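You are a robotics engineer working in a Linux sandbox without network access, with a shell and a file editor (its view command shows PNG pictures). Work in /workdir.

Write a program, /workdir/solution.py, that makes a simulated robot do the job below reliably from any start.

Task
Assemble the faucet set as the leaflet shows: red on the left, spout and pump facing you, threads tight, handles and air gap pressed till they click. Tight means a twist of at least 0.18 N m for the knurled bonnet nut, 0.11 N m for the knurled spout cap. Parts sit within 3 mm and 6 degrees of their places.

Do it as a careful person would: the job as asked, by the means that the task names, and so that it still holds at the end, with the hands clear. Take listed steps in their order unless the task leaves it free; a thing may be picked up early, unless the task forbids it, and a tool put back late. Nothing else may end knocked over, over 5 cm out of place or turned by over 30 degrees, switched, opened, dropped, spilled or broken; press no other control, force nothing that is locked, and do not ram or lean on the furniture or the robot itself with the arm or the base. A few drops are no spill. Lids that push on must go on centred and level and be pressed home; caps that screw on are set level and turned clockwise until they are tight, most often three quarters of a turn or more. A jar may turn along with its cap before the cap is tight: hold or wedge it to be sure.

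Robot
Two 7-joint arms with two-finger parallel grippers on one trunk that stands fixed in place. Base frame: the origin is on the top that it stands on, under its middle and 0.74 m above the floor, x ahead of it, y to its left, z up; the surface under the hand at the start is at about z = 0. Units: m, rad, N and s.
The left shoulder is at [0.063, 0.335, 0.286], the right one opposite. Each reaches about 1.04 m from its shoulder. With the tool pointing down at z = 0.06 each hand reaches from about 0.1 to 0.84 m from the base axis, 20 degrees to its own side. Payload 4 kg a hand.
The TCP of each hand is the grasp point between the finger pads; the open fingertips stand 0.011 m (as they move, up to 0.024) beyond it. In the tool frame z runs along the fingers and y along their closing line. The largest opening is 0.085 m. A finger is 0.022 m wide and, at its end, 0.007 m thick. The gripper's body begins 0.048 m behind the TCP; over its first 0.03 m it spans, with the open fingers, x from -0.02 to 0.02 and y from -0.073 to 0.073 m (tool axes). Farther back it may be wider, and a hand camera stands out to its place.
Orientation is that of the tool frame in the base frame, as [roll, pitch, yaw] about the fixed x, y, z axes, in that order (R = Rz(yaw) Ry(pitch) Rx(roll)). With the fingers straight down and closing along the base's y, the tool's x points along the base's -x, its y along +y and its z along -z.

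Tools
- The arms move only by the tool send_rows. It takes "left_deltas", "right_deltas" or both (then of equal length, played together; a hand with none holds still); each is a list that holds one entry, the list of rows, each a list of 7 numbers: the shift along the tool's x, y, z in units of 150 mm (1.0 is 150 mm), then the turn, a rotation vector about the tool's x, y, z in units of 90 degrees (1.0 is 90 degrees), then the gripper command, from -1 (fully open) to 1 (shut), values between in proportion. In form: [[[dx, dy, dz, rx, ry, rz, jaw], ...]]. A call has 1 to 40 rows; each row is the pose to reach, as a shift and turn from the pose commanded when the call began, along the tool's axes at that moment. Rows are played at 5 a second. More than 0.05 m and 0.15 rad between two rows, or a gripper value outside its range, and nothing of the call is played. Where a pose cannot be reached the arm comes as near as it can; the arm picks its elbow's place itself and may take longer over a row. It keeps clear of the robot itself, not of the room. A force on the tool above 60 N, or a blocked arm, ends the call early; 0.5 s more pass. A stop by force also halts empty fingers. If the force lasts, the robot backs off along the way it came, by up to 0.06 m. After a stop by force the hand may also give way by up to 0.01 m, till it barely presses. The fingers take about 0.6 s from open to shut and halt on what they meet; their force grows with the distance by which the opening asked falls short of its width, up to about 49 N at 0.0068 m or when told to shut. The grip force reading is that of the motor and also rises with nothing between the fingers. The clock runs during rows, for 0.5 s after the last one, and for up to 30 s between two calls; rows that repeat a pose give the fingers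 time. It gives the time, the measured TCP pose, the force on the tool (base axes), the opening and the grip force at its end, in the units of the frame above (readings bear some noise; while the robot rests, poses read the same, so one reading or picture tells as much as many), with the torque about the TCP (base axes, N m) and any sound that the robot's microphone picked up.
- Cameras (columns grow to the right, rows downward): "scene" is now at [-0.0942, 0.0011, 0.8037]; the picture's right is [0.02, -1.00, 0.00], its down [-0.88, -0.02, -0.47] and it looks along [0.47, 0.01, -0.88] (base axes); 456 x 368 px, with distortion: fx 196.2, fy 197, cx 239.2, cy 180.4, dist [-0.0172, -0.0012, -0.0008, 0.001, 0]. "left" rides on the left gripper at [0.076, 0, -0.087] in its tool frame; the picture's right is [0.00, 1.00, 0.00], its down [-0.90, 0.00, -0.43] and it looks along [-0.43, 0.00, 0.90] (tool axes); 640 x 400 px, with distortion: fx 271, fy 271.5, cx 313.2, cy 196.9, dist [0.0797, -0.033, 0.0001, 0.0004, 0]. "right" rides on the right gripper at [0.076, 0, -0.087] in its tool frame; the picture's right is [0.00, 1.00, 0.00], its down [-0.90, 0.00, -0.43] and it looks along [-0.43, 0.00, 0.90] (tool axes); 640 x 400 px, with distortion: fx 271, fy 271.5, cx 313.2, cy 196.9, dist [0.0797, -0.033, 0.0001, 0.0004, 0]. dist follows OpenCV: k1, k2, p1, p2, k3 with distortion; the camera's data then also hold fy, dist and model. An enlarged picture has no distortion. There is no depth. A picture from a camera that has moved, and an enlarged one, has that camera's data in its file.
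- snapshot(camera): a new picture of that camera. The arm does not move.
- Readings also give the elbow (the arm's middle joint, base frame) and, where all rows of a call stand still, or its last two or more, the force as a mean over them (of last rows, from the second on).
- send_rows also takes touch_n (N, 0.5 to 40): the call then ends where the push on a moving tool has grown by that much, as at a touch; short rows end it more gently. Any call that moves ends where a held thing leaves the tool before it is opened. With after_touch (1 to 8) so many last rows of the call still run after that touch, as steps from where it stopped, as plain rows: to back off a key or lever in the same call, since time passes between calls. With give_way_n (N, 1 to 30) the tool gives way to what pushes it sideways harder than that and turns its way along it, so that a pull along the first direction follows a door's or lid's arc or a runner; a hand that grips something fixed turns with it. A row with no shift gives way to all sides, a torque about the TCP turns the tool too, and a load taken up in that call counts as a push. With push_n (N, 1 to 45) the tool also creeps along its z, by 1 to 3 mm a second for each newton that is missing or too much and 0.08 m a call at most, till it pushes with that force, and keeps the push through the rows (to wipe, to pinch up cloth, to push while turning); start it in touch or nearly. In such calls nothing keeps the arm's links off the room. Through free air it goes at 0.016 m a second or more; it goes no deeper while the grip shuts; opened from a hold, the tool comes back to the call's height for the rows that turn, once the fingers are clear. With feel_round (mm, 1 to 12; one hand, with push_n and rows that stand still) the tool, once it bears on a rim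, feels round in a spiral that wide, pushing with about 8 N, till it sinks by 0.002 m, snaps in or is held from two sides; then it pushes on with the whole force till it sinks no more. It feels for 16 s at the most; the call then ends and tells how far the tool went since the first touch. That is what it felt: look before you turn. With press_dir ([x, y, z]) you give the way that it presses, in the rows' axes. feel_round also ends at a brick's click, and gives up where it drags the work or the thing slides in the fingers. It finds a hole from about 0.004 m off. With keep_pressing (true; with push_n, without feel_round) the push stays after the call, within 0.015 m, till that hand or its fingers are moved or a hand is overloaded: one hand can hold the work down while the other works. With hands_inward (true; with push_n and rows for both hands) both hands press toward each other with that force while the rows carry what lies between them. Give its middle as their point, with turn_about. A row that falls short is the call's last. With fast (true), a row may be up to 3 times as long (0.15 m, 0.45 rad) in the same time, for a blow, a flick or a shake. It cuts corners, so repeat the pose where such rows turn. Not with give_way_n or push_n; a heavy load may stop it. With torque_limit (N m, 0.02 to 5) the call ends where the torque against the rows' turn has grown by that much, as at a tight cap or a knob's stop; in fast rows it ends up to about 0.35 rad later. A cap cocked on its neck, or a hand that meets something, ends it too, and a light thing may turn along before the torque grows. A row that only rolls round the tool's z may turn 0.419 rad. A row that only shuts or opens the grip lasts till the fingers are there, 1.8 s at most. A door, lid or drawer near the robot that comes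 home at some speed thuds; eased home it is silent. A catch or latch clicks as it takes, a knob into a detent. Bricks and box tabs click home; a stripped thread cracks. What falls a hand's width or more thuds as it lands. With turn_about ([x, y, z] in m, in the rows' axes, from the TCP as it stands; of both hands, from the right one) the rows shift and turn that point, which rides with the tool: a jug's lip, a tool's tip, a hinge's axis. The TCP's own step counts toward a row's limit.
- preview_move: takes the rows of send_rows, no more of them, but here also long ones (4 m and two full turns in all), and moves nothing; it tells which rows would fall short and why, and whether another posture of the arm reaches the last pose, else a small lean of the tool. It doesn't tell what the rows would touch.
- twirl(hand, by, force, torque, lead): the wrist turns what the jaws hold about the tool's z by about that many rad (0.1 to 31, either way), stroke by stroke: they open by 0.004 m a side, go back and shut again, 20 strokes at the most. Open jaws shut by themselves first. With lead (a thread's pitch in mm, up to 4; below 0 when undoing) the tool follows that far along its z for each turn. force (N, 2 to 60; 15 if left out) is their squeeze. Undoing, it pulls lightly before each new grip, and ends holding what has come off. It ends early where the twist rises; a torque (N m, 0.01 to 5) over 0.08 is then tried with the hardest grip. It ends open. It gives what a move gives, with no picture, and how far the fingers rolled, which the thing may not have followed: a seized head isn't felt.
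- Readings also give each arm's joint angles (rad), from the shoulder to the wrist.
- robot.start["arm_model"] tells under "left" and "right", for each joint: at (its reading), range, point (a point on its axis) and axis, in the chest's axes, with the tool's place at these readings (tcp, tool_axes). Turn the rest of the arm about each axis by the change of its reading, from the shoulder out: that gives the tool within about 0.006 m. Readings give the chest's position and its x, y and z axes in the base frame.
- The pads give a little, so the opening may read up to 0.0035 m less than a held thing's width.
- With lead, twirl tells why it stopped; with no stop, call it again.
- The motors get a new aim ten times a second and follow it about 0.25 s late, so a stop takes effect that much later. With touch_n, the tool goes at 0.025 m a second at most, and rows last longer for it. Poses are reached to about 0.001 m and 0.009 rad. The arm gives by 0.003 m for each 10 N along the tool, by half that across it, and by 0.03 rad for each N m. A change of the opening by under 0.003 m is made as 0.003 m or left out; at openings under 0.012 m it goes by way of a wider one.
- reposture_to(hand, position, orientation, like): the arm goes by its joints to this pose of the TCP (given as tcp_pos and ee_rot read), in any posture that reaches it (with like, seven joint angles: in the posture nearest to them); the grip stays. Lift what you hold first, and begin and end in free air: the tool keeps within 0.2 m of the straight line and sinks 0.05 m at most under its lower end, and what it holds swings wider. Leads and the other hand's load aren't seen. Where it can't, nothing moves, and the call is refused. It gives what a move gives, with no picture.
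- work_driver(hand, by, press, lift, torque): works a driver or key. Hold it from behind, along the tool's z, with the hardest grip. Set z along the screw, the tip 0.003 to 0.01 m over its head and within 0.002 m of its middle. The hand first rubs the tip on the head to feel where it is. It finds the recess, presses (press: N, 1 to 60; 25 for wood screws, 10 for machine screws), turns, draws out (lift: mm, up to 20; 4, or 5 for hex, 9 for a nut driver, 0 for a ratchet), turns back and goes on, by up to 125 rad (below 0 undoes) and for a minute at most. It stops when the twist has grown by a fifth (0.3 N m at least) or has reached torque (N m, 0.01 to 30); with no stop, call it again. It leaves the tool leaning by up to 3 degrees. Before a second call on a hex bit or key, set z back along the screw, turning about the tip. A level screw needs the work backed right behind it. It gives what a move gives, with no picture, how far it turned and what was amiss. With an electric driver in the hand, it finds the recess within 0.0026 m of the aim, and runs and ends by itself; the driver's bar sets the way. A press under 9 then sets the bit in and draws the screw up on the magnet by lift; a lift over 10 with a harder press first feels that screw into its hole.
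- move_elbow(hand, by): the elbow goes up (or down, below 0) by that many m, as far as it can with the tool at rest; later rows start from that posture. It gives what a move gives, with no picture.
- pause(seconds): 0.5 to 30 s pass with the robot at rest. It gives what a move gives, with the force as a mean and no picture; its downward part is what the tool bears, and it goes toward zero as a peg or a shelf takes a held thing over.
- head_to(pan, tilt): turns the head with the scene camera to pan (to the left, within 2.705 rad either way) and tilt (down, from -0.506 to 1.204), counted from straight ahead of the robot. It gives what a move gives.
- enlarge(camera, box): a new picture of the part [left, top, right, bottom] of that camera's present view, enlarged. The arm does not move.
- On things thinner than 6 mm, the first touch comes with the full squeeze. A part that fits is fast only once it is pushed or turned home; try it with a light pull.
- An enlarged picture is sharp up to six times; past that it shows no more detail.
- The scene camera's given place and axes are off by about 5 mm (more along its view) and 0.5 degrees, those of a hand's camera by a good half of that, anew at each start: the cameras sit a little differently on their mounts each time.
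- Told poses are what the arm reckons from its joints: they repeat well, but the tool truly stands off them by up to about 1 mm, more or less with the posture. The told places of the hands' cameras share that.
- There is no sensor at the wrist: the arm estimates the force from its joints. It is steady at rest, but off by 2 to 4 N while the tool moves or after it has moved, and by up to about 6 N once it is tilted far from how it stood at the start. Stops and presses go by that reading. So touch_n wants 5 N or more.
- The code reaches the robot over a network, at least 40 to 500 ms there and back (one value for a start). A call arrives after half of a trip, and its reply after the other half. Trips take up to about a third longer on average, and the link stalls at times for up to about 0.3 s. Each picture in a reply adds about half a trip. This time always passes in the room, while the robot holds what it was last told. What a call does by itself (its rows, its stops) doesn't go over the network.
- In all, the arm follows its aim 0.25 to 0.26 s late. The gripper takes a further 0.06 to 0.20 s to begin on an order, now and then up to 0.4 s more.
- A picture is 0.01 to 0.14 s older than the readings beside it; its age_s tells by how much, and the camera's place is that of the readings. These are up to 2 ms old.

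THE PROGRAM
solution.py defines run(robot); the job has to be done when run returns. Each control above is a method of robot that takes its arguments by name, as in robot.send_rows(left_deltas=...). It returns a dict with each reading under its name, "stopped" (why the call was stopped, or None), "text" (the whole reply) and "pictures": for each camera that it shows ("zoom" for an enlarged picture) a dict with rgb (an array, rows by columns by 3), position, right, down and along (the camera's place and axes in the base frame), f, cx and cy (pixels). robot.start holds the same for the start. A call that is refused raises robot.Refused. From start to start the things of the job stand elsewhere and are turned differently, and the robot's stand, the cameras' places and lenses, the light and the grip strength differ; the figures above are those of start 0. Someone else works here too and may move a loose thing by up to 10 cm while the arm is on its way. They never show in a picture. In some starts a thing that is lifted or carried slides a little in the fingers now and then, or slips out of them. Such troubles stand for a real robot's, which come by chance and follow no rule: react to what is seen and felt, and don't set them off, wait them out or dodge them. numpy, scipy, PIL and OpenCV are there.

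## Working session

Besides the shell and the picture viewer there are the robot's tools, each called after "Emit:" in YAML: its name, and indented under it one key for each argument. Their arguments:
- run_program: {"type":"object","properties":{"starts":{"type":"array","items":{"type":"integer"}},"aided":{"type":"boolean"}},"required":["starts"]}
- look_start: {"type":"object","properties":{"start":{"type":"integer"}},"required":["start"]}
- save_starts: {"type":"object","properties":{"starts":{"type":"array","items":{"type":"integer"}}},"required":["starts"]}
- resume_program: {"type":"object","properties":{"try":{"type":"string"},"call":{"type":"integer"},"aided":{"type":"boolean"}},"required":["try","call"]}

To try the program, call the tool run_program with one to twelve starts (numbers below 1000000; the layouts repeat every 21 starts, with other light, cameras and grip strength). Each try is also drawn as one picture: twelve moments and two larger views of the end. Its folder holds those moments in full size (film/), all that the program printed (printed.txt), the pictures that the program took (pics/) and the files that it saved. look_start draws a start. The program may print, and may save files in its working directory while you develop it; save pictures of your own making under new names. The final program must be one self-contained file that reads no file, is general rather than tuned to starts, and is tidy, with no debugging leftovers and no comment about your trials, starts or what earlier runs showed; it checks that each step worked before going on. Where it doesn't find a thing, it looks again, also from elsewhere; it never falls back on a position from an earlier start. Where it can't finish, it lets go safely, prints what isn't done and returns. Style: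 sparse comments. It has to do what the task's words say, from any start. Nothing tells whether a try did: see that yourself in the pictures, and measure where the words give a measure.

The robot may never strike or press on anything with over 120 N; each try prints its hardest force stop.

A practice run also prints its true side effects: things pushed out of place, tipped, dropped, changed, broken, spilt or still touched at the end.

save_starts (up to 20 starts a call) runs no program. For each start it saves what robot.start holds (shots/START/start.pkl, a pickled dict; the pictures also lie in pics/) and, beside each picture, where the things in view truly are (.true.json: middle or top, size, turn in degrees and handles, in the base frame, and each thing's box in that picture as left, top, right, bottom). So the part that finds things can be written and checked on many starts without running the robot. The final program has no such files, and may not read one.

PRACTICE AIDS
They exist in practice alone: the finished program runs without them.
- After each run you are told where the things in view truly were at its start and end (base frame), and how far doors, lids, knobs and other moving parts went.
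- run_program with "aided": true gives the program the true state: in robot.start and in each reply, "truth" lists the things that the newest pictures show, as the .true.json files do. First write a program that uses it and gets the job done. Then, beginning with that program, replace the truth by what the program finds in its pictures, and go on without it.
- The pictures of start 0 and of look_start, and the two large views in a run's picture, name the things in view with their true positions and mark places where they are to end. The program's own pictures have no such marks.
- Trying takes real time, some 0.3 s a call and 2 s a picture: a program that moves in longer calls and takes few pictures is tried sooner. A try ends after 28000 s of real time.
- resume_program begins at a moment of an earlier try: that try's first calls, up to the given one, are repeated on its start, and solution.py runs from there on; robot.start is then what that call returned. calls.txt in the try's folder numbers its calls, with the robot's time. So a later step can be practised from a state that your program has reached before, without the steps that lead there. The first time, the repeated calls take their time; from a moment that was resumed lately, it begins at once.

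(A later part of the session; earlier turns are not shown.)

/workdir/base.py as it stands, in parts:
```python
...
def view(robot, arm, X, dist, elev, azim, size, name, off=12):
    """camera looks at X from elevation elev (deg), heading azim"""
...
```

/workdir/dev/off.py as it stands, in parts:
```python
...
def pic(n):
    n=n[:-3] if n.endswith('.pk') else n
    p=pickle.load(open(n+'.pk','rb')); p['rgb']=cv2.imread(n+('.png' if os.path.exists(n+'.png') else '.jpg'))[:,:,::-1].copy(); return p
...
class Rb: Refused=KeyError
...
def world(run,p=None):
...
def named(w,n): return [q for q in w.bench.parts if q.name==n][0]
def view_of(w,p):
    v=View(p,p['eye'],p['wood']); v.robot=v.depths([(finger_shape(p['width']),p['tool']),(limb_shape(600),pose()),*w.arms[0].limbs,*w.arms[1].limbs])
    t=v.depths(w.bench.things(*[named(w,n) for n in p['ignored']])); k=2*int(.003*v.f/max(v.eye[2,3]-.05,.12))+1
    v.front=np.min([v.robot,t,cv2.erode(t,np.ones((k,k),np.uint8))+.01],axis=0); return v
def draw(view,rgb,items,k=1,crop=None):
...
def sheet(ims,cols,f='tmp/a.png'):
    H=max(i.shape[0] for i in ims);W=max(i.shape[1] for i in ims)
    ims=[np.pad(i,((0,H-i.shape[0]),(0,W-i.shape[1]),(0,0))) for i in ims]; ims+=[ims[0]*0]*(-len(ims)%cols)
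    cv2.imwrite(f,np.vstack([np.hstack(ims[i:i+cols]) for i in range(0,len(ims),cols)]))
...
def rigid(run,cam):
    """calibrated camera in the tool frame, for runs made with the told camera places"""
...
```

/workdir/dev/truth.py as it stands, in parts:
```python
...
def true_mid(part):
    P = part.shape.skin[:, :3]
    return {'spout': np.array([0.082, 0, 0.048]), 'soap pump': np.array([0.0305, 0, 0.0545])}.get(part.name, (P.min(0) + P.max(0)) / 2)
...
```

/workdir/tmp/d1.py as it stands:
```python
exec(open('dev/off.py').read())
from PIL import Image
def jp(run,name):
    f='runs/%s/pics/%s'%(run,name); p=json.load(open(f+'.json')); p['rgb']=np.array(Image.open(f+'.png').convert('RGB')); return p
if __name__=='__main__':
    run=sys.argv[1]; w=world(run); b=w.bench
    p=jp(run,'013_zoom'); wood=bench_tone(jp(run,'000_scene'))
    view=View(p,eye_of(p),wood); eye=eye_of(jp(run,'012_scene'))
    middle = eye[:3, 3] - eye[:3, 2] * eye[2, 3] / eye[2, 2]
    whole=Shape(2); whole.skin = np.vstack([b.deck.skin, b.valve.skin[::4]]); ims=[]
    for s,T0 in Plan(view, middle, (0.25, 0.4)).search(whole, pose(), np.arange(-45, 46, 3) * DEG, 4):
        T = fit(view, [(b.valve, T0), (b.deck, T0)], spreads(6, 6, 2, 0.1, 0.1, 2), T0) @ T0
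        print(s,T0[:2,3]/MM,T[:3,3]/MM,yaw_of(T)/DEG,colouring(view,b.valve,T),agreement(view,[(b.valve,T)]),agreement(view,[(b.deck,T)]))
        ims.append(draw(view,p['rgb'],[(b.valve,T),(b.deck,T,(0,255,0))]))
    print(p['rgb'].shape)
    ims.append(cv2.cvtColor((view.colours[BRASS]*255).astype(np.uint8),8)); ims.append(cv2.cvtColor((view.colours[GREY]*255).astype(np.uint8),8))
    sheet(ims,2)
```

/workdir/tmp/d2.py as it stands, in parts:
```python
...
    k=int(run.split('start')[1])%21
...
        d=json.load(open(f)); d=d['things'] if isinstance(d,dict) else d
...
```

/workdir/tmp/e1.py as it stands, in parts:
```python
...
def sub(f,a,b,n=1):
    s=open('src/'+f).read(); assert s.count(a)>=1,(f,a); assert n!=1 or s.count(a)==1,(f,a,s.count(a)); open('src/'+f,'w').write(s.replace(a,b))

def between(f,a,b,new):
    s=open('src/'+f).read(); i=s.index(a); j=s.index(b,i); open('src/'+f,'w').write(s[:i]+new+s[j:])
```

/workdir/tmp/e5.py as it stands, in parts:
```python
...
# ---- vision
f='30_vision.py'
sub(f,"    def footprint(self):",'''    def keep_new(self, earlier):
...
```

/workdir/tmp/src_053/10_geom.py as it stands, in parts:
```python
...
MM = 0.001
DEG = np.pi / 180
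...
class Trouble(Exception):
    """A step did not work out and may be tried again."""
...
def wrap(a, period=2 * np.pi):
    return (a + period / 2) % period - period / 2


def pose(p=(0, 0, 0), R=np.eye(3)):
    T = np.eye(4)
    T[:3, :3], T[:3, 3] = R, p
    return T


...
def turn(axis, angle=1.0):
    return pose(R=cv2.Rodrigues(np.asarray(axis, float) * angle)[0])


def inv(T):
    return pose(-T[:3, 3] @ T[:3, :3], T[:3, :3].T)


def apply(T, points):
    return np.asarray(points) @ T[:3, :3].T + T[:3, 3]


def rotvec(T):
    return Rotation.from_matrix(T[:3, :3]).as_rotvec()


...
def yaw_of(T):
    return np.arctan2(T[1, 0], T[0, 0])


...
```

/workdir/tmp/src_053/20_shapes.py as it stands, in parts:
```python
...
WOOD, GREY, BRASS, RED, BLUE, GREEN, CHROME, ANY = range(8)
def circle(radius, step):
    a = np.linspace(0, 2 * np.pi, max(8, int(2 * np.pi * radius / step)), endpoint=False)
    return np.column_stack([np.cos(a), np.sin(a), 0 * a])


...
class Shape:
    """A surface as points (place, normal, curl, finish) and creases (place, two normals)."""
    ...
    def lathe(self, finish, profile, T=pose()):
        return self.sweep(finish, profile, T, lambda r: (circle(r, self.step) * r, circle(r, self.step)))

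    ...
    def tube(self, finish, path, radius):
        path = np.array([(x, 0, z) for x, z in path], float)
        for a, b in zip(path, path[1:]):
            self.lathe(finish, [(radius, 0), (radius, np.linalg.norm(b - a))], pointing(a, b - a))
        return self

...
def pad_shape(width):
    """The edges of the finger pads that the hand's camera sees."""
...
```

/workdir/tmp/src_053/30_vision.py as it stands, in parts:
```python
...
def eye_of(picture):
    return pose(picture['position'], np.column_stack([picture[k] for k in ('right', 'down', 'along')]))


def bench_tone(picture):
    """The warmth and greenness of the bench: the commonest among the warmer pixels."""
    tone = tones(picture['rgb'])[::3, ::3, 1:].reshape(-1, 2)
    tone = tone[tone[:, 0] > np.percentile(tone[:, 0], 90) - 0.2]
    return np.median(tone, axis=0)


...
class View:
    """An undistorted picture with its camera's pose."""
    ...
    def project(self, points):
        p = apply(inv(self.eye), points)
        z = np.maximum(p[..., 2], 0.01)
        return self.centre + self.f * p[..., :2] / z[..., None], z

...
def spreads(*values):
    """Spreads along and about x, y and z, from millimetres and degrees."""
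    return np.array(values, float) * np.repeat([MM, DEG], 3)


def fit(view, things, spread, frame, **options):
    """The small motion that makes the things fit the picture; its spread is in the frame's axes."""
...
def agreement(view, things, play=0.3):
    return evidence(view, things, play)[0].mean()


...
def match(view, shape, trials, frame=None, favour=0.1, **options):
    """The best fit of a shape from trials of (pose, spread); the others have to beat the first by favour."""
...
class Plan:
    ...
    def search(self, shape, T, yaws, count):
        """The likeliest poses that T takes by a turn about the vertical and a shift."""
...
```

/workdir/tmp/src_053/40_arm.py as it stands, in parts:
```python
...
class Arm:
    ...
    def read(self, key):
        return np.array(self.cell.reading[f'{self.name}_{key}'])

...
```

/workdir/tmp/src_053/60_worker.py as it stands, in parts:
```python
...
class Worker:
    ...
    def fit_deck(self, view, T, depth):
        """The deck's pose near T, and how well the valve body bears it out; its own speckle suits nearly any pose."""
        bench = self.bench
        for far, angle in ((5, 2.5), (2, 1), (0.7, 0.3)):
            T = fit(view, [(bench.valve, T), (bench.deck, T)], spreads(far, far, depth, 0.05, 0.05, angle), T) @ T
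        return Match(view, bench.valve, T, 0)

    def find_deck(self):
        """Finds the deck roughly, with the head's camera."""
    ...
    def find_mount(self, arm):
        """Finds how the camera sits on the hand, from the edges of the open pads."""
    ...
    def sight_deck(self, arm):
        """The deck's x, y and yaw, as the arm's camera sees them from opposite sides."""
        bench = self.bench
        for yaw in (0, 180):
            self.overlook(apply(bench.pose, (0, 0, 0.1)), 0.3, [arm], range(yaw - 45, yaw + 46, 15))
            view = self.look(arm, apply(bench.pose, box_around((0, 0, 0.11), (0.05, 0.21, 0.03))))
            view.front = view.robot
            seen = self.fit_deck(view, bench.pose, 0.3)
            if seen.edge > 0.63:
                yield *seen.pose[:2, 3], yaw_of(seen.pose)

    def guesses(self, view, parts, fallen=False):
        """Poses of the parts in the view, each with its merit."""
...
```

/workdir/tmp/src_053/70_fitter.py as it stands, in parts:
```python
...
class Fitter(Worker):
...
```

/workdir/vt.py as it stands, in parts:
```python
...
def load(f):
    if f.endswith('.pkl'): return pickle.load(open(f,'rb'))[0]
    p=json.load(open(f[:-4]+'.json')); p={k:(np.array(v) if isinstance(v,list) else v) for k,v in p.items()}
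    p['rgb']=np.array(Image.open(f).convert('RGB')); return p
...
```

```bash
cd /workdir && cat > tmp/m1.py <<'E'
exec(open('dev/off.py').read())
s=pickle.load(open('shots/226/start.pkl','rb')); r=Rb(); r.start=s; w=Fitter(r)
ims=[]
for n,arm in ((19,w.arms[0]),(53,w.arms[1]),(58,w.arms[1]),(63,w.arms[1])):
    f='runs/053_start226/pics/%03d_zoom'%n; p=json.load(open(f+'.json')); p['rgb']=cv2.imread(f+'.png')[:,:,::-1].copy()
    eye=eye_of(p); tool=eye@inv(arm.camera); view=View(p,eye,w.cell.wood[arm.name]); pads=pad_shape(arm.width)
    print(arm.name,arm.camera[:3,3]/MM,arm.width,s['pictures'][arm.name]['f'])
    frame, spread = pose(tool[:3, 3], view.eye[:3, :3]), spreads(2, 2, 3, 0.25, 0.25, 0.25)
    starts = [pose(depth * MM * view.eye[:3, 2]) @ tool for depth in (0, -4, 4,-8,8,-12,12)]
    seen = [fit(view, [(pads, T)], spread, frame, rounds=(1, 0.4, 0.15, 0, 0)) @ T for T in starts]
    scores = [agreement(view, [(pads, T)], 0) for T in seen]
    for T,sc in zip(seen,scores): c=inv(T)@eye; print('  %.2f'%sc,c[:3,3]/MM,rotvec(c)/DEG)
    ims.append(draw(view,p['rgb'],[(pads,tool,(0,0,255)),(pads,seen[np.argmax(scores)],(0,255,0))]))
sheet(ims,2)
E
python3 tmp/m1.py
```

```text
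left [ 75.6   0.  -86.4] 0.0852 271.0
  0.99 [ 74.4    1.36 -88.59] [-20.04 -19.95  88.58]
  0.99 [ 74.4    1.36 -88.56] [-20.04 -19.95  88.58]
  0.99 [ 74.41   1.35 -88.59] [-20.04 -19.96  88.58]
  0.85 [ 74.19   1.37 -88.13] [-20.03 -19.95  88.58]
  0.99 [ 74.42   1.35 -88.6 ] [-20.04 -19.96  88.57]
  0.73 [ 74.41   1.22 -77.43] [-20.   -19.97  88.45]
  0.50 [ 78.06  -1.35 -94.79] [-20.01 -19.89  88.43]
right [ 77.33   2.1  -85.45] 0.0852 271.0
  0.42 [ 75.34   3.14 -87.26] [-19.92 -19.97  88.42]
  0.52 [ 72.58   1.13 -82.93] [-19.92 -19.95  88.42]
  0.39 [ 77.13   4.42 -89.93] [-19.91 -19.98  88.4 ]
  0.49 [ 71.47   0.3  -78.82] [-19.98 -19.9   88.45]
  0.39 [ 79.64   3.67 -88.95] [-20.02 -19.86  88.55]
  0.98 [ 68.2   -2.08 -76.1 ] [-19.94 -19.92  88.47]
  0.35 [ 83.35   5.51 -92.9 ] [-20.01 -19.87  88.51]
right [ 77.33   2.1  -85.45] 0.0852 271.0
  0.38 [ 74.5   -2.58 -82.45] [-19.97 -19.92  88.49]
  0.45 [ 72.69   1.17 -82.48] [-19.93 -19.98  88.41]
  0.37 [ 76.65   4.03 -89.1 ] [-19.91 -19.98  88.39]
  0.50 [ 71.48   0.27 -78.88] [-19.98 -19.88  88.46]
  0.37 [ 78.59   5.47 -92.2 ] [-19.92 -19.97  88.43]
  0.45 [ 71.5    0.25 -72.83] [-19.97 -19.91  88.43]
  0.34 [ 82.78   5.26 -92.61] [-20.05 -19.83  88.58]
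right [ 77.33   2.1  -85.45] 0.0852 271.0
  0.46 [ 74.82   2.74 -86.63] [-19.94 -19.91  88.48]
  0.46 [ 72.6    1.1  -79.86] [-19.96 -19.91  88.47]
  0.37 [ 73.49   0.47 -83.77] [-20.   -19.9   88.49]
  0.47 [ 71.48   0.28 -78.88] [-19.96 -19.89  88.46]
  0.40 [ 79.66   3.65 -88.88] [-20.02 -19.87  88.52]
  0.98 [ 68.22  -2.15 -76.08] [-19.98 -19.9   88.47]
  0.35 [ 84.95   5.03 -97.15] [-19.97 -19.91  88.48]
```

View /workdir/tmp/a.png

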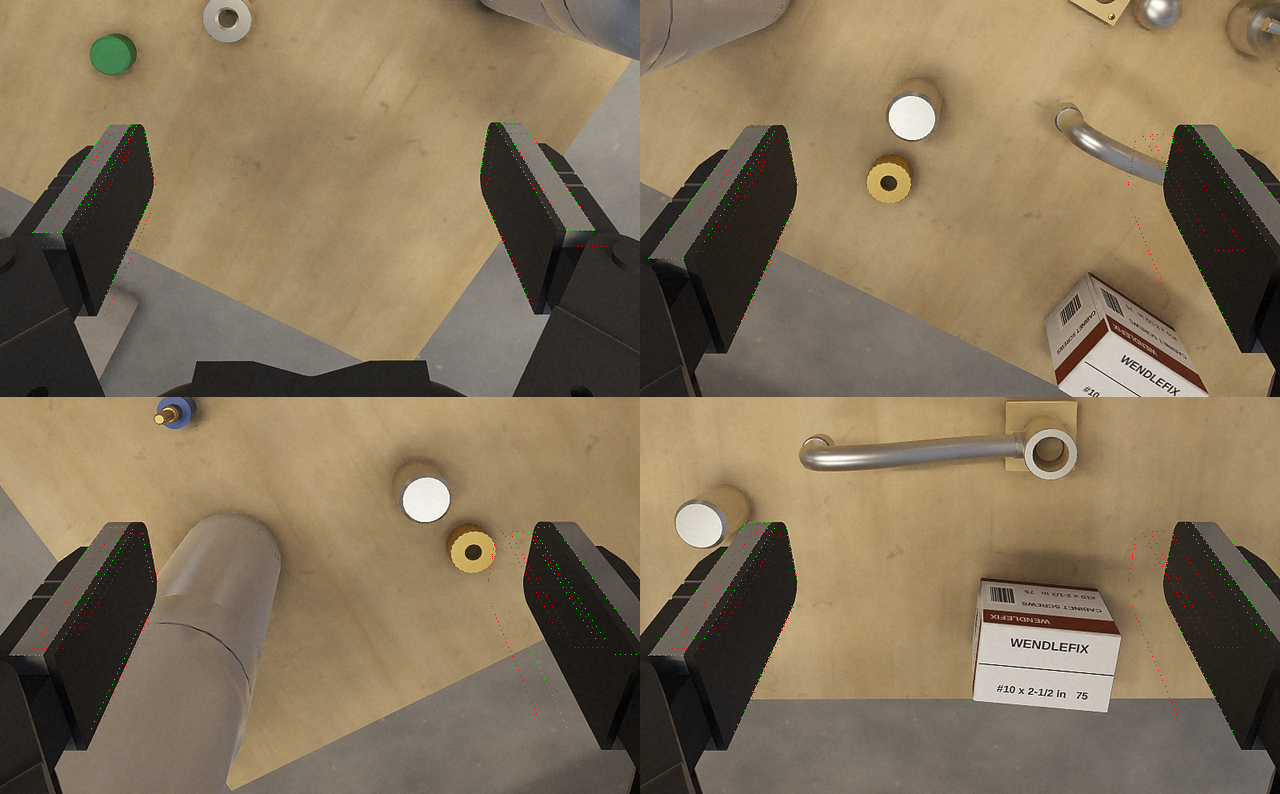

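```bash
cd /workdir && cat > tmp/e2.py <<'E'
exec(open('tmp/e1.py').read())
f='60_worker.py'
between(f,'''            starts = [pose(depth * MM * view.eye[:3, 2]) @ tool for depth in (0, -4, 4)]''','''        raise Trouble('the hand camera does not show its fingers')''','''            best, score = None, 0
            for offset in sorted(itertools.product((0, -5, 5), (0, -5, 5), range(-24, 25, 4)), key=np.linalg.norm):
                start = pose(view.eye[:3, :3] @ offset * MM) @ tool
                seen = fit(view, [(pads, start)], spread, frame, rounds=(1, 0.4, 0.15, 0, 0)) @ start
                best, score = max((best, score), (seen, agreement(view, [(pads, seen)], 0)), key=lambda pair: pair[1])
                if score > 0.92:
                    break
            if score > 0.6:
                arm.camera = inv(best) @ view.eye
                return
''')
E
cat tmp/e1.py; python3 tmp/e2.py; grep -n -A22 'def find_mount' src/60_worker.py; cat tmp/d3.py
```

```text
import re
def sub(f,a,b,n=1):
    s=open('src/'+f).read(); assert s.count(a)>=1,(f,a); assert n!=1 or s.count(a)==1,(f,a,s.count(a)); open('src/'+f,'w').write(s.replace(a,b))

def between(f,a,b,new):
    s=open('src/'+f).read(); i=s.index(a); j=s.index(b,i); open('src/'+f,'w').write(s[:i]+new+s[j:])
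160:    def find_mount(self, arm):
161-        """Finds how the camera sits on the hand, from the edges of the open pads."""
162-        for x in (-0.15, -0.12, 0.1):
163-            self.overlook(apply(self.bench.pose, (x, 0.3 * arm.side, 0)), 0.42, [arm])
164-            view = self.look(arm, apply(arm.pose, box_around((0, 0, 0), (0.012, OPEN / 2 + 0.015, 0.02))))
165-            view.front, tool, pads = view.depths([]), arm.pose, pad_shape(arm.width)
166-            frame, spread = pose(tool[:3, 3], view.eye[:3, :3]), spreads(2, 2, 3, 0.25, 0.25, 0.25)
167-            best, score = None, 0
168-            for offset in sorted(itertools.product((0, -5, 5), (0, -5, 5), range(-24, 25, 4)), key=np.linalg.norm):
169-                start = pose(view.eye[:3, :3] @ offset * MM) @ tool
170-                seen = fit(view, [(pads, start)], spread, frame, rounds=(1, 0.4, 0.15, 0, 0)) @ start
171-                best, score = max((best, score), (seen, agreement(view, [(pads, seen)], 0)), key=lambda pair: pair[1])
172-                if score > 0.92:
173-                    break
174-            if score > 0.6:
175-                arm.camera = inv(best) @ view.eye
176-                return
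177-        raise Trouble('the hand camera does not show its fingers')
178-
179-    def sight_deck(self, arm):
180-        """The deck's x, y and yaw, as the arm's camera sees them from opposite sides."""
181-        bench = self.bench
182-        for yaw in (0, 180):
import os; os.environ['OMP_NUM_THREADS']='1'
exec(open('tmp/d2.py').read().split("if __name__=='__main__':\n    print(len")[0])
def one(run):
    w=world(run); b=w.bench; p,view,middle=scene(run); F=Y0(run); out=[]
    for s,T in Plan(view, middle, (0.25, 0.4)).search(b.valve, pose(), np.arange(-45, 46, 2) * DEG, 4):
        for far,angle in ((6,2),(3,1)):
            T = fit(view, [(b.valve, T), (b.deck, T)], spreads(far, far, 2, 0.1, 0.1, angle), T) @ T
        out.append((s,*((T[:2,3]-F)/MM),yaw_of(T)/DEG,colouring(view,b.valve,T)[0],agreement(view,[(b.valve,T)]),agreement(view,[(b.deck,T)])))
    return run,np.array(out)
if __name__=='__main__':
    with Pool(2) as P: res=P.map(one,RUNS)
    G=[];B=[]
    for run,o in res:
        good=(np.hypot(o[:,1],o[:,2])<22)&(abs(o[:,3])<2)
        if not good[0]: print(run,o)
        G+=list(o[good]); B+=list(o[~good])
    G=np.array(G);B=np.array(B); print(len(res),len(G),len(B))
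    print('good',*np.percentile(G,[0,5,50,100],axis=0),sep='\n'); print('bad',*np.percentile(B,[0,50,95,100],axis=0),sep='\n')
```

```bash
cd /workdir && sed -n 1,16p tmp/d2.py; cat > tmp/m2.py <<'E'
import os; os.environ['OMP_NUM_THREADS']='1'
exec(open('dev/off.py').read())
from multiprocessing import Pool
fs=sorted(glob.glob('runs/04[156]_start*/v*_find_mount.pk')+glob.glob('runs/050_start*/v*_find_mount.pk'))
def one(f):
    run=f.split('/')[1]; p=pic(f); w=world(run,p); arm=[a for a in w.arms if a.name==p['cam']][0]; true=rigid(run,p['cam'])
    rng=np.random.default_rng(len(f)+int(run[-3:])+len(p['cam'])); err=rng.normal(0,1,3)*[3.5,3.5,9]*MM
    told=true@pose(err)@turn(rng.normal(0,0.25,3)*DEG); tool=p['tool']
    v=View(p,tool@told,p['wood']); w.look=lambda *a:v; w.overlook=lambda *a:None
    class A: pose=tool; width=p['width']; side=1; camera=told
    t0=time.time()
    try: w.find_mount(A)
    except Trouble: return f,err/MM,None,0,0
    sc=agreement(v,[(pad_shape(A.width),v.eye@inv(A.camera))],0)
    return f,err/MM,(A.camera-true)[:3,3]/MM,sc,time.time()-t0
if __name__=='__main__':
    with Pool(2) as P: res=P.map(one,fs)
    for f,e,d,sc,t in res:
        if d is None or np.linalg.norm(d)>1.2 or sc<0.9: print(f,e,d,'%.2f %.0fs'%(sc,t))
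    print(len(res),np.median([r[4] for r in res]),max(r[4] for r in res))
E
timeout 560 python3 tmp/m2.py
```

```text
import os; os.environ['OMP_NUM_THREADS']='1'
__n=__name__; __name__='x'; exec(open('tmp/d1.py').read()); __name__=__n
from multiprocessing import Pool
def first_zoom(run):
    fs=sorted(glob.glob('runs/%s/pics/0[0-4]?_*.json'%run)); sc=[f for f in fs if f.endswith('scene.json') and '000_' not in f]
    if not sc: return None
    n=int(os.path.basename(sc[0])[:3]); return '%03d_scene'%n,'%03d_zoom'%(n+1)
def Y0(run):
    k=int(run.split('start')[1])%21
    for f in glob.glob('shots/%d/pics/*scene*.true.json'%k):
        d=json.load(open(f)); d=d['things'] if isinstance(d,dict) else d
        sp=[t for t in d if t['name']=='swivel spout'][0]['centre']; return np.array([sp[0]-.071,sp[1]+.385])
def scene(run):
    a,z=first_zoom(run); p=jp(run,z); wood=bench_tone(jp(run,'000_scene'))
    view=View(p,eye_of(p),wood); eye=eye_of(jp(run,a))
    return p,view,eye[:3, 3] - eye[:3, 2] * eye[2, 3] / eye[2, 2]
runs/041_start161/v0041_find_mount.pk [-1.85 -1.22  8.48] [-0.49  0.51 -0.53] 0.87 8s
runs/045_start168/v0041_find_mount.pk [-3.58 -1.9   5.05] [-0.42  0.31 -0.37] 0.80 2s
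runs/045_start173/v0043_find_mount.pk [ 1.18 -1.24 -1.72] [-0.06  0.07 -0.1 ] 0.87 7s
runs/045_start175/v0043_find_mount.pk [ -3.83  -2.25 -12.09] [-0.08 -0.51 -0.12] 0.83 1s
runs/045_start177/v0041_find_mount.pk [-4.78 -2.25  7.94] [-0.79  0.4  -0.82] 0.77 6s
runs/045_start179/v0015_find_mount.pk [-1.08 -1.65  2.93] [ 0.07 -0.58 -0.1 ] 0.85 7s
runs/046_start180/v0042_find_mount.pk [-0.11  3.23  9.76] [ 0.31 -0.12  0.34] 0.89 0s
runs/046_start181/v0040_find_mount.pk [-0.27 -2.59 -8.24] [ 0.05 -0.25 -0.01] 0.84 7s
runs/046_start182/v0041_find_mount.pk [-1.1  -0.23 -6.16] [ 0.36 -0.48  0.27] 0.89 7s
runs/046_start185/v0042_find_mount.pk [ 7.71  2.69 -5.  ] [-0.38  0.84 -0.35] 0.90 6s
runs/046_start188/v0015_find_mount.pk [0.29 2.22 0.93] [-0.18  0.02 -0.14] 0.88 0s
runs/050_start206/v0041_find_mount.pk [ 1.34  5.54 -7.38] [-0.09 -0.06 -0.07] 0.83 0s
runs/050_start207/v0041_find_mount.pk [-4.34  8.28 -3.91] [ 0.11 -0.41  0.15] 0.88 7s
runs/050_start209/v0015_find_mount.pk [-3.14 -1.75 -7.69] [ 0.45 -0.01  0.41] 0.90 0s
runs/050_start210/v0015_find_mount.pk [-1.43  0.9  14.97] [ 0.37 -0.29  0.38] 0.87 6s
runs/050_start211/v0015_find_mount.pk [-2.14 -0.97  6.3 ] [-0.18  0.2  -0.18] 0.87 0s
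runs/050_start211/v0043_find_mount.pk [ 0.16 -0.45  7.74] [-0.58 -0.21 -0.43] 0.87 0s
runs/050_start215/v0015_find_mount.pk [ 2.05 -3.78 19.69] [ 0.17 -0.01  0.22] 0.90 2s
82 0.2700129747390747 7.666499614715576
```

```bash
cd /workdir && cat > tmp/e2.py <<'E'
exec(open('tmp/e1.py').read())
sub('30_vision.py','''    return pose(picture['position'], np.column_stack([picture[k] for k in ('right', 'down', 'along')]))''','''    axes = np.column_stack([picture[k] for k in ('right', 'down', 'along')])
    return pose(picture['position'], Rotation.from_matrix(axes).as_matrix())''')
E
python3 tmp/e2.py; sed -n 17,30p tmp/d2.py; cat tmp/d1.py | head -8; cat > tmp/d4.py <<'E'
import os; os.environ['OMP_NUM_THREADS']='1'
exec(open('tmp/d2.py').read().split("if __name__=='__main__':\n    print(len")[0])
def one(a):
    run,d=a
    w=world(run); b=w.bench; a_,z=first_zoom(run); p=jp(run,z); sc=jp(run,a_); F=Y0(run)
    for q in (p,sc): q['position']=np.array(q['position'])+d*MM*np.array(q['along'])
    w.cell.wood['scene']=bench_tone(jp(run,'000_scene')); n=[0]
    def call(name,**k):
        if name=='head_to':
            n[0]+=1
            if n[0]>1: raise Trouble('x')
        return {'pictures':{'scene':sc}}
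    w.cell.call=call; w.cell.photograph=lambda *a:p
    try: w.find_deck()
    except Trouble: return d,run,None
    return d,run,np.array([*((b.pose[:2,3]-F)/MM),yaw_of(b.pose)/DEG])
if __name__=='__main__':
    runs=RUNS[::5]
    with Pool(2) as P: res=P.map(one,[(r,d) for d in (-36,-24,-12,12,24,36) for r in runs])
    for d in (-36,-24,-12,12,24,36):
        ok=np.array([r[2] for r in res if r[0]==d and r[2] is not None]); print(d,len(ok),'of',len(runs),*([np.abs(ok).max(0),np.median(ok,axis=0)] if len(ok) else []))
E
timeout 570 python3 tmp/d4.py
```

```text
def one(run):
    w=world(run); b=w.bench; p,view,middle=scene(run); F=Y0(run)
    whole=Shape(2); whole.skin = np.vstack([b.deck.skin, b.valve.skin[::4]]); out=[]
    for s,T0 in Plan(view, middle, (0.25, 0.4)).search(whole, pose(), np.arange(-45, 46, 3) * DEG, 6):
        T = fit(view, [(b.valve, T0), (b.deck, T0)], spreads(6, 6, 2, 0.1, 0.1, 2), T0) @ T0
        out.append((s,*((T[:2,3]-F)/MM),yaw_of(T)/DEG,colouring(view,b.valve,T)[0],agreement(view,[(b.valve,T)])))
    return run,np.array(out)
RUNS=[os.path.basename(r) for r in sorted(glob.glob('runs/0[1-4]?_start*')) if int(os.path.basename(r)[:3])>=16]
RUNS=[r for r in RUNS if first_zoom(r)]
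if __name__=='__main__':
    print(len(RUNS))
    with Pool(2) as P: res=P.map(one,RUNS)
    for run,o in res:
        good=(np.hypot(o[:,1],o[:,2])<20)&(abs(o[:,3])<4)
exec(open('dev/off.py').read())
from PIL import Image
def jp(run,name):
    f='runs/%s/pics/%s'%(run,name); p=json.load(open(f+'.json')); p['rgb']=np.array(Image.open(f+'.png').convert('RGB')); return p
if __name__=='__main__':
    run=sys.argv[1]; w=world(run); b=w.bench
    p=jp(run,'013_zoom'); wood=bench_tone(jp(run,'000_scene'))
    view=View(p,eye_of(p),wood); eye=eye_of(jp(run,'012_scene'))
-36 24 of 25 [16.51 17.17  2.01] [ 1.63  1.59 -0.85]
-24 25 of 25 [15.92 15.21  1.18] [-2.43  0.99  0.  ]
-12 25 of 25 [10.61 10.1   1.2 ] [-2.6   1.31  0.41]
12 25 of 25 [11.54 10.99  1.05] [0.13 2.69 0.24]
24 25 of 25 [11.49 14.47  0.92] [-0.63  0.46  0.09]
36 25 of 25 [10.65 16.52  0.82] [0.25 1.98 0.09]
```

```bash
cd /workdir && cat > tmp/e2.py <<'E'
exec(open('tmp/e1.py').read())
sub('60_worker.py','''            seen = self.fit_deck(view, bench.pose, 0.3)
            if seen.edge > 0.63:
''','''            seen = self.fit_deck(view, bench.pose, 0.3)
            for aside in circle(0.018, 0.014) if seen.edge < 0.7 else ():
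                seen = max(seen, self.fit_deck(view, pose(aside) @ bench.pose, 0.3), key=lambda seen: seen.edge)
            if seen.edge > 0.63:
''')
E
python3 tmp/e2.py; python3 - <<'E'
import glob,re,numpy as np
rows=[]
for f in sorted(glob.glob('runs/04[156]_start*/log.txt')+glob.glob('runs/050_start*/log.txt')):
    job=None;seq=[]
    for l in open(f):
        if l.startswith('====='): job=l[6:].split(' real')[0]
        m=re.search(r'inspect True .* off \[(.*?)\] lean (\S+) yaw (\S+) TRUE \[(.*?)\] yaw (\S+) tilt (\S+) z \[(\S+),',l)
        if m and job=='soap pump' and abs(float(m[7])-0.027)<0.004:
            est=float(m[3]); tr=(float(m[5])+90+180)%360-180; c=np.array(m[4].split(),float)
            seq.append('%.1f/%.0f'%(est,tr)); rows.append((est,tr,*c))
        if ' guide ' in l and job=='soap pump': seq.append('G')
    if seq: print(f[5:17],' '.join(seq),c)
r=np.array(rows); r=r[abs(r[:,0])<10]; print(np.percentile(r[:,0]-r[:,1],[0,5,25,50,75,95,100]))
E
```

```text
041_start157 G -36.4/-35 G -3.6/-2 G -2.4/-1 G -2.5/-1 [-30. 179.  82.]
041_start161 -1.2/0 -1.2/0 [-30. 178.  82.]
041_start163 1.2/0 1.3/0 [-31. 177.  82.]
041_start167 -0.3/1 -0.2/1 [-30. 177.  82.]
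045_start168 -147.3/-121 -145.9/-120 -114.3/-114 -1.1/0 G -1.1/0 [-30. 178.  82.]
045_start169 -1.4/0 -1.5/0 [-30. 177.  82.]
045_start170 -66.6/-66 0.3/2 G 0.3/2 [-31. 177.  82.]
045_start171 -1.4/0 -1.4/0 [-31. 177.  82.]
045_start172 -1.9/0 -1.9/0 [-30. 179.  82.]
045_start173 -123.2/-122 -0.7/1 G -0.7/1 [-31. 179.  82.]
045_start174 -1.0/1 -0.7/1 [-31. 179.  82.]
045_start175 -1.2/0 -1.2/0 [-32. 179.  82.]
045_start176 -1.0/0 1.4/0 [-31. 178.  82.]
045_start177 -2.4/-3 -4.6/-3 -0.1/1 G [-32. 177.  82.]
045_start178 2.4/2 0.0/2 [-31. 177.  82.]
045_start179 -1.5/0 -1.6/0 [-30. 178.  82.]
046_start180 -1.6/0 -1.6/0 [-29. 179.  82.]
046_start181 -1.3/0 -1.2/0 [-32. 178.  82.]
046_start182 -0.2/1 -0.1/1 [-31. 178.  82.]
046_start183 -1.7/0 -1.8/0 [-31. 177.  82.]
046_start185 0.8/2 0.8/2 [-31. 177.  82.]
046_start186 -2.2/-3 -4.2/-3 -0.0/1 G [-32. 176.  82.]
046_start187 -1.3/0 -1.2/0 [-29. 178.  82.]
046_start188 1.0/2 0.9/2 [-31. 176.  82.]
046_start189 -134.1/-133 -1.6/0 G -1.4/0 [-30. 178.  82.]
046_start190 -1.4/0 -1.2/0 [-31. 177.  82.]
046_start191 -4.9/-3 -0.8/1 G -0.7/1 [-31. 177.  82.]
050_start204 2.5/4 2.4/4 [-31. 176.  82.]
050_start205 2.7/2 2.8/2 [-30. 177.  82.]
050_start206 G [-30. 177.  82.]
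050_start207 -0.0/2 0.2/2 [-31. 177.  82.]
050_start208 -2.8/-1 -2.6/-1 [-31. 179.  82.]
050_start209 0.3/2 0.3/2 [-31. 176.  82.]
050_start210 -147.9/-147 -0.5/1 G -0.3/1 [-31. 177.  82.]
050_start211 G -139.7/-139 G -1.3/0 G -1.4/0 [-30. 177.  82.]
050_start212 9.6/9 -1.7/0 G G -1.7/0 [-31. 179.  82.]
050_start213 -1.4/0 -1.4/0 [-32. 178.  82.]
050_start214 -2.0/0 -2.0/0 [-29. 178.  82.]
050_start215 -121.2/-120 -2.5/-1 G -2.5/-1 [-30. 178.  82.]
[-2.  -2.  -1.7 -1.4 -1.2  0.8  1.4]
```

```bash
cd /workdir && cat > tmp/n1.py <<'E'
exec(open('dev/off.py').read())
ims=[]
for run in ('045_start171','046_start180','045_start176','041_start163'):
    f=sorted(glob.glob('runs/%s/v*_inspect.pk'%run))[-1]; p=pic(f); w=world(run,p); part=named(w,'soap pump'); v=view_of(w,p)
    seen=match(v,part.shape,[(part.pose,spreads(1.5,1.5,1.5,.7,.7,3))])
    print(run,yaw_of(seen.pose)/DEG,seen.edge)
    im=draw(v,p['rgb'],[(part.shape,seen.pose)],3); uv=v.project(apply(seen.pose,np.array([[.03,0,.1]])))[0][0]*3
    ims.append(cv2.getRectSubPix(im,(700,480),tuple(map(float,uv))))
sheet(ims,2)
E
python3 tmp/n1.py
```

```text
045_start171 178.69512890052812 0.9082569968186139
046_start180 178.41794122504564 0.8790274620753914
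045_start176 178.9224127990003 0.8611496732205441
041_start163 -178.823787229043 0.9384153579400861
```

View /workdir/tmp/a.png

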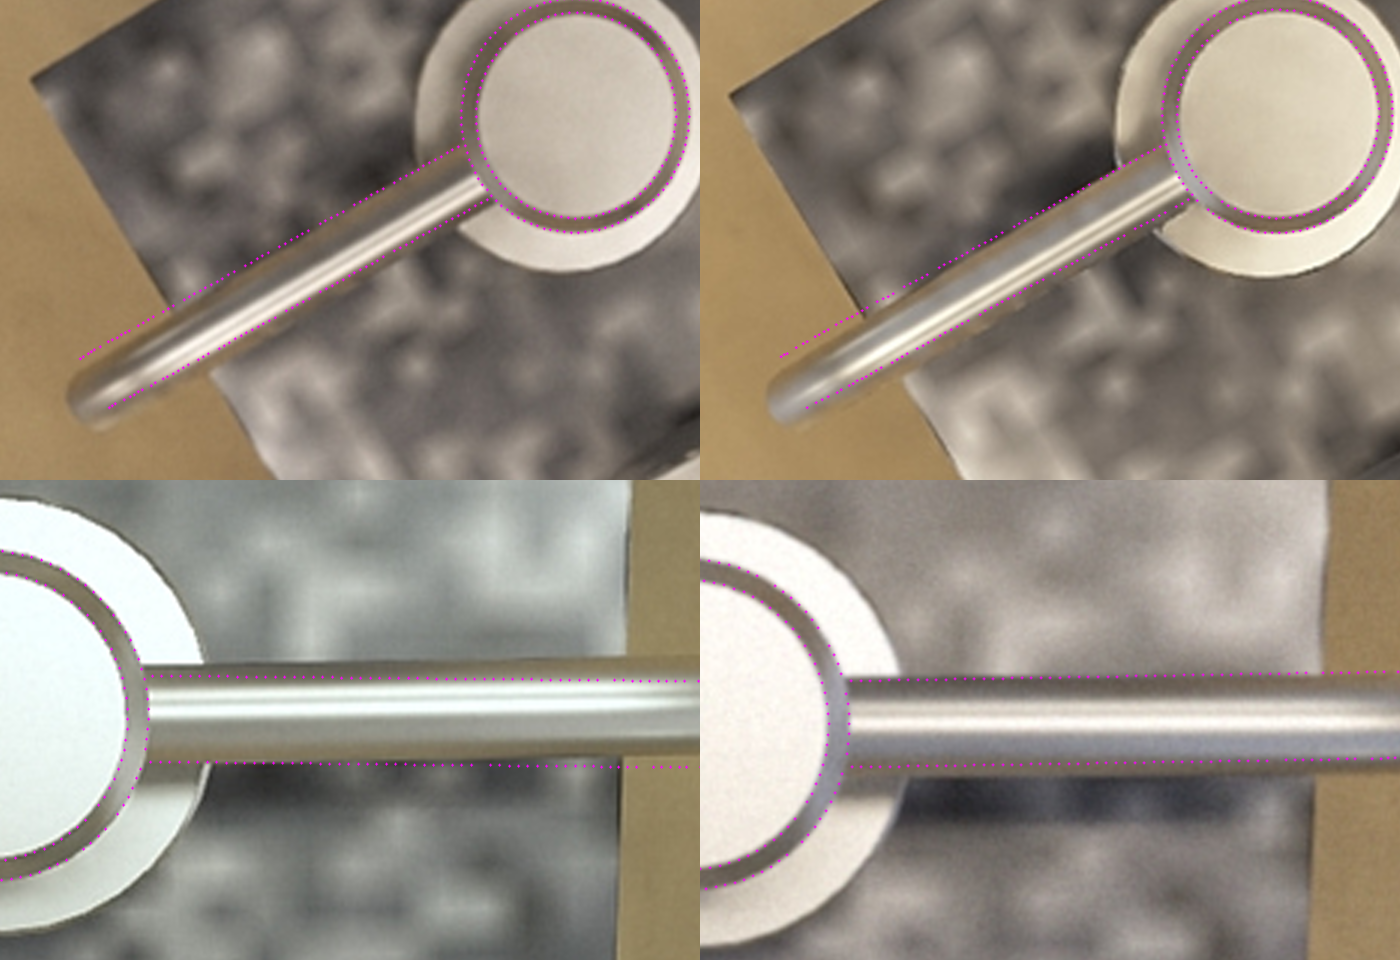

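```bash
cd /workdir && cat > tmp/n2.py <<'E'
import os; os.environ['OMP_NUM_THREADS']='1'
exec(open('dev/off.py').read())
from multiprocessing import Pool
def pump(r):
    shape = Shape().lathe(GREY, [(0, 0), (3, 0), (3, 45), (5, 45), (7.1, 47), (7.1, 75)])
    shape.lathe(CHROME, [(7.1, 75), (13, 75), (13, 107), (11.3, 109), (0, 109)])
    return shape.tube(CHROME, [(13, 100.5), (49, 101.2), (57, 100.5), (63, 97.5), (67.5, 93.3)], r)
R=(3.5,3.8,4.1); S=[pump(r) for r in R]
fs=[]
for run in sorted(glob.glob('runs/04[156]_start*')):
    for kind in ('inspect','confirm','sight_load'):
        l=[f for f in sorted(glob.glob(run+'/v*_%s.pk'%kind))[-8:] if (q:=pickle.load(open(f,'rb')))['job']=='soap pump' and q['ignored']==['soap pump']]
        fs+=[(kind,f) for f in l[-1:]]
def one(a):
    kind,f=a; p=pic(f); w=world(f.split('/')[1],p); part=named(w,'soap pump'); v=view_of(w,p); out=[]
    t=[t for t in p['truth'] or [] if t['name']=='soap pump']
    if not t or part.pose is None: return None
    for sh in S:
        seen=match(v,sh,[(part.pose,spreads(1.5,1.5,1.5,.7,.7,3))])
        out.append((seen.edge,seen.weight,wrap(yaw_of(seen.pose)-np.pi-(t[0]['yaw']+90)*DEG)/DEG,np.linalg.norm(apply(seen.pose,true_mid(part))-t[0]['centre'])/MM))
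    return kind,np.array(out)
if __name__=='__main__':
    with Pool(2) as P: res=[r for r in P.map(one,fs) if r]
    for kind in ('inspect','confirm','sight_load'):
        a=np.array([r[1] for r in res if r[0]==kind]); print(kind,len(a))
        for i,r in enumerate(R): print('  ',r,'edge',np.percentile(a[:,i,0],[0,10,50]),'w',np.percentile(a[:,i,1],[0,10,50]),'yaw',np.percentile(a[:,i,2],[0,10,50,90,100]) if kind=='inspect' else '','err',np.percentile(a[:,i,3],[50,90]))
E
timeout 570 python3 tmp/n2.py
```

```text
inspect 28
   3.5 edge [0.55 0.86 0.91] w [1.56 7.29 8.05] yaw [-1.98 -1.72 -1.3  -1.06 72.85] err [3.08 3.54]
   3.8 edge [0.56 0.85 0.97] w [1.63 7.14 8.45] yaw [-2.13 -1.72  0.1   0.39 72.99] err [2.77 3.28]
   4.1 edge [0.57 0.93 0.98] w [1.76 7.63 8.71] yaw [-0.48 -0.22  0.17  0.47 73.14] err [2.85 3.39]
confirm 28
   3.5 edge [0.39 0.85 0.91] w [0.94 7.48 8.27] yaw  err [1.14 2.46]
   3.8 edge [0.39 0.87 0.92] w [0.96 7.51 8.71] yaw  err [1.25 2.28]
   4.1 edge [0.41 0.86 0.92] w [1.21 7.33 8.68] yaw  err [1.3  2.44]
sight_load 4
   3.5 edge [0.93 0.94 0.95] w [3.01 3.21 4.03] yaw  err [1.03 1.37]
   3.8 edge [0.92 0.93 0.94] w [3.02 3.22 4.03] yaw  err [1.03 1.44]
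   4.1 edge [0.93 0.94 0.95] w [3.  3.2 4. ] yaw  err [1.03 1.82]
```

```bash
cd /workdir && grep -n "def pump_shape" -A25 src/20_shapes.py && grep -n "pump" src/25_parts.py && cat tmp/e1.py && cat build.sh && wc -l src/*.py
```

```text
177:def pump_shape():
178-    shape = Shape().lathe(GREY, [(0, 0), (3, 0), (3, 45), (5, 45), (7.1, 47), (7.1, 75)])
179-    shape.lathe(CHROME, [(7.1, 75), (13, 75), (13, 107), (11.3, 109), (0, 109)])
180-    return shape.tube(CHROME, [(13, 100.5), (49, 101.2), (57, 100.5), (63, 97.5), (67.5, 93.3)], 3.5)
181-
182-
183-def nut_shape():
184-    return Shape().lathe(BRASS, [(16.8, 0), (20.25, 0), (20.25, 17.3), (19.8, 18), (7.5, 18), (7.5, 14), (8.5, 13),
185-                                 (15.8, 13), (15.8, 1), (16.8, 0)]).seam(20.25, 13.5)
186-
187-
188-def plate_shape():
189-    return Shape(1.2).block(CHROME, (0, 0), (130, 28), 0, 20, 12, 1, [(-100, 0, 17), (0, 0, 13.5), (100, 0, 17)])
190-
191-
192-def spout_cap_shape():
193-    shape = Shape().lathe(CHROME, [(0, 10), (5, 10), (5, 1.3), (6.3, 0), (18.3, 0), (18.3, 10.7), (17.3, 16), (16.7, 17),
194-                                   (11.7, 21.6), (0, 24)]).seam(18.3, 10.7, 0.003)
195-    shape.dome = shape.skin[shape.skin[:, 2] > 0.0125, :3]
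196-    return shape
197-
198-
199-def gap_cap_shape():
200-    return Shape().lathe(GREEN, [(0, 13), (14.4, 13), (14.4, 1), (15.4, 0), (17.4, 0), (17.4, 15.8), (15.5, 17.8),
201-                                 (0, 17.8)]).seam(17.4, 13)
202-
166:    collar = Part('pump collar', collar_shape(), (178, 66), 18,
171:    # Only the highest of these holds sets the pump down without a drop.
174:    parts.append(Part('soap pump', pump_shape(), (178, 27), 75,
import re
def sub(f,a,b,n=1):
    s=open('src/'+f).read(); assert s.count(a)>=1,(f,a); assert n!=1 or s.count(a)==1,(f,a,s.count(a)); open('src/'+f,'w').write(s.replace(a,b))

def between(f,a,b,new):
    s=open('src/'+f).read(); i=s.index(a); j=s.index(b,i); open('src/'+f,'w').write(s[:i]+new+s[j:])
#!/bin/bash
cd /workdir; cat src/*.py "$@" > solution.py; python3 -m py_compile solution.py
   103 src/10_geom.py
   239 src/20_shapes.py
   180 src/25_parts.py
   356 src/30_vision.py
   196 src/40_arm.py
   369 src/50_bench.py
   436 src/60_worker.py
   424 src/70_fitter.py
  2303 total
```

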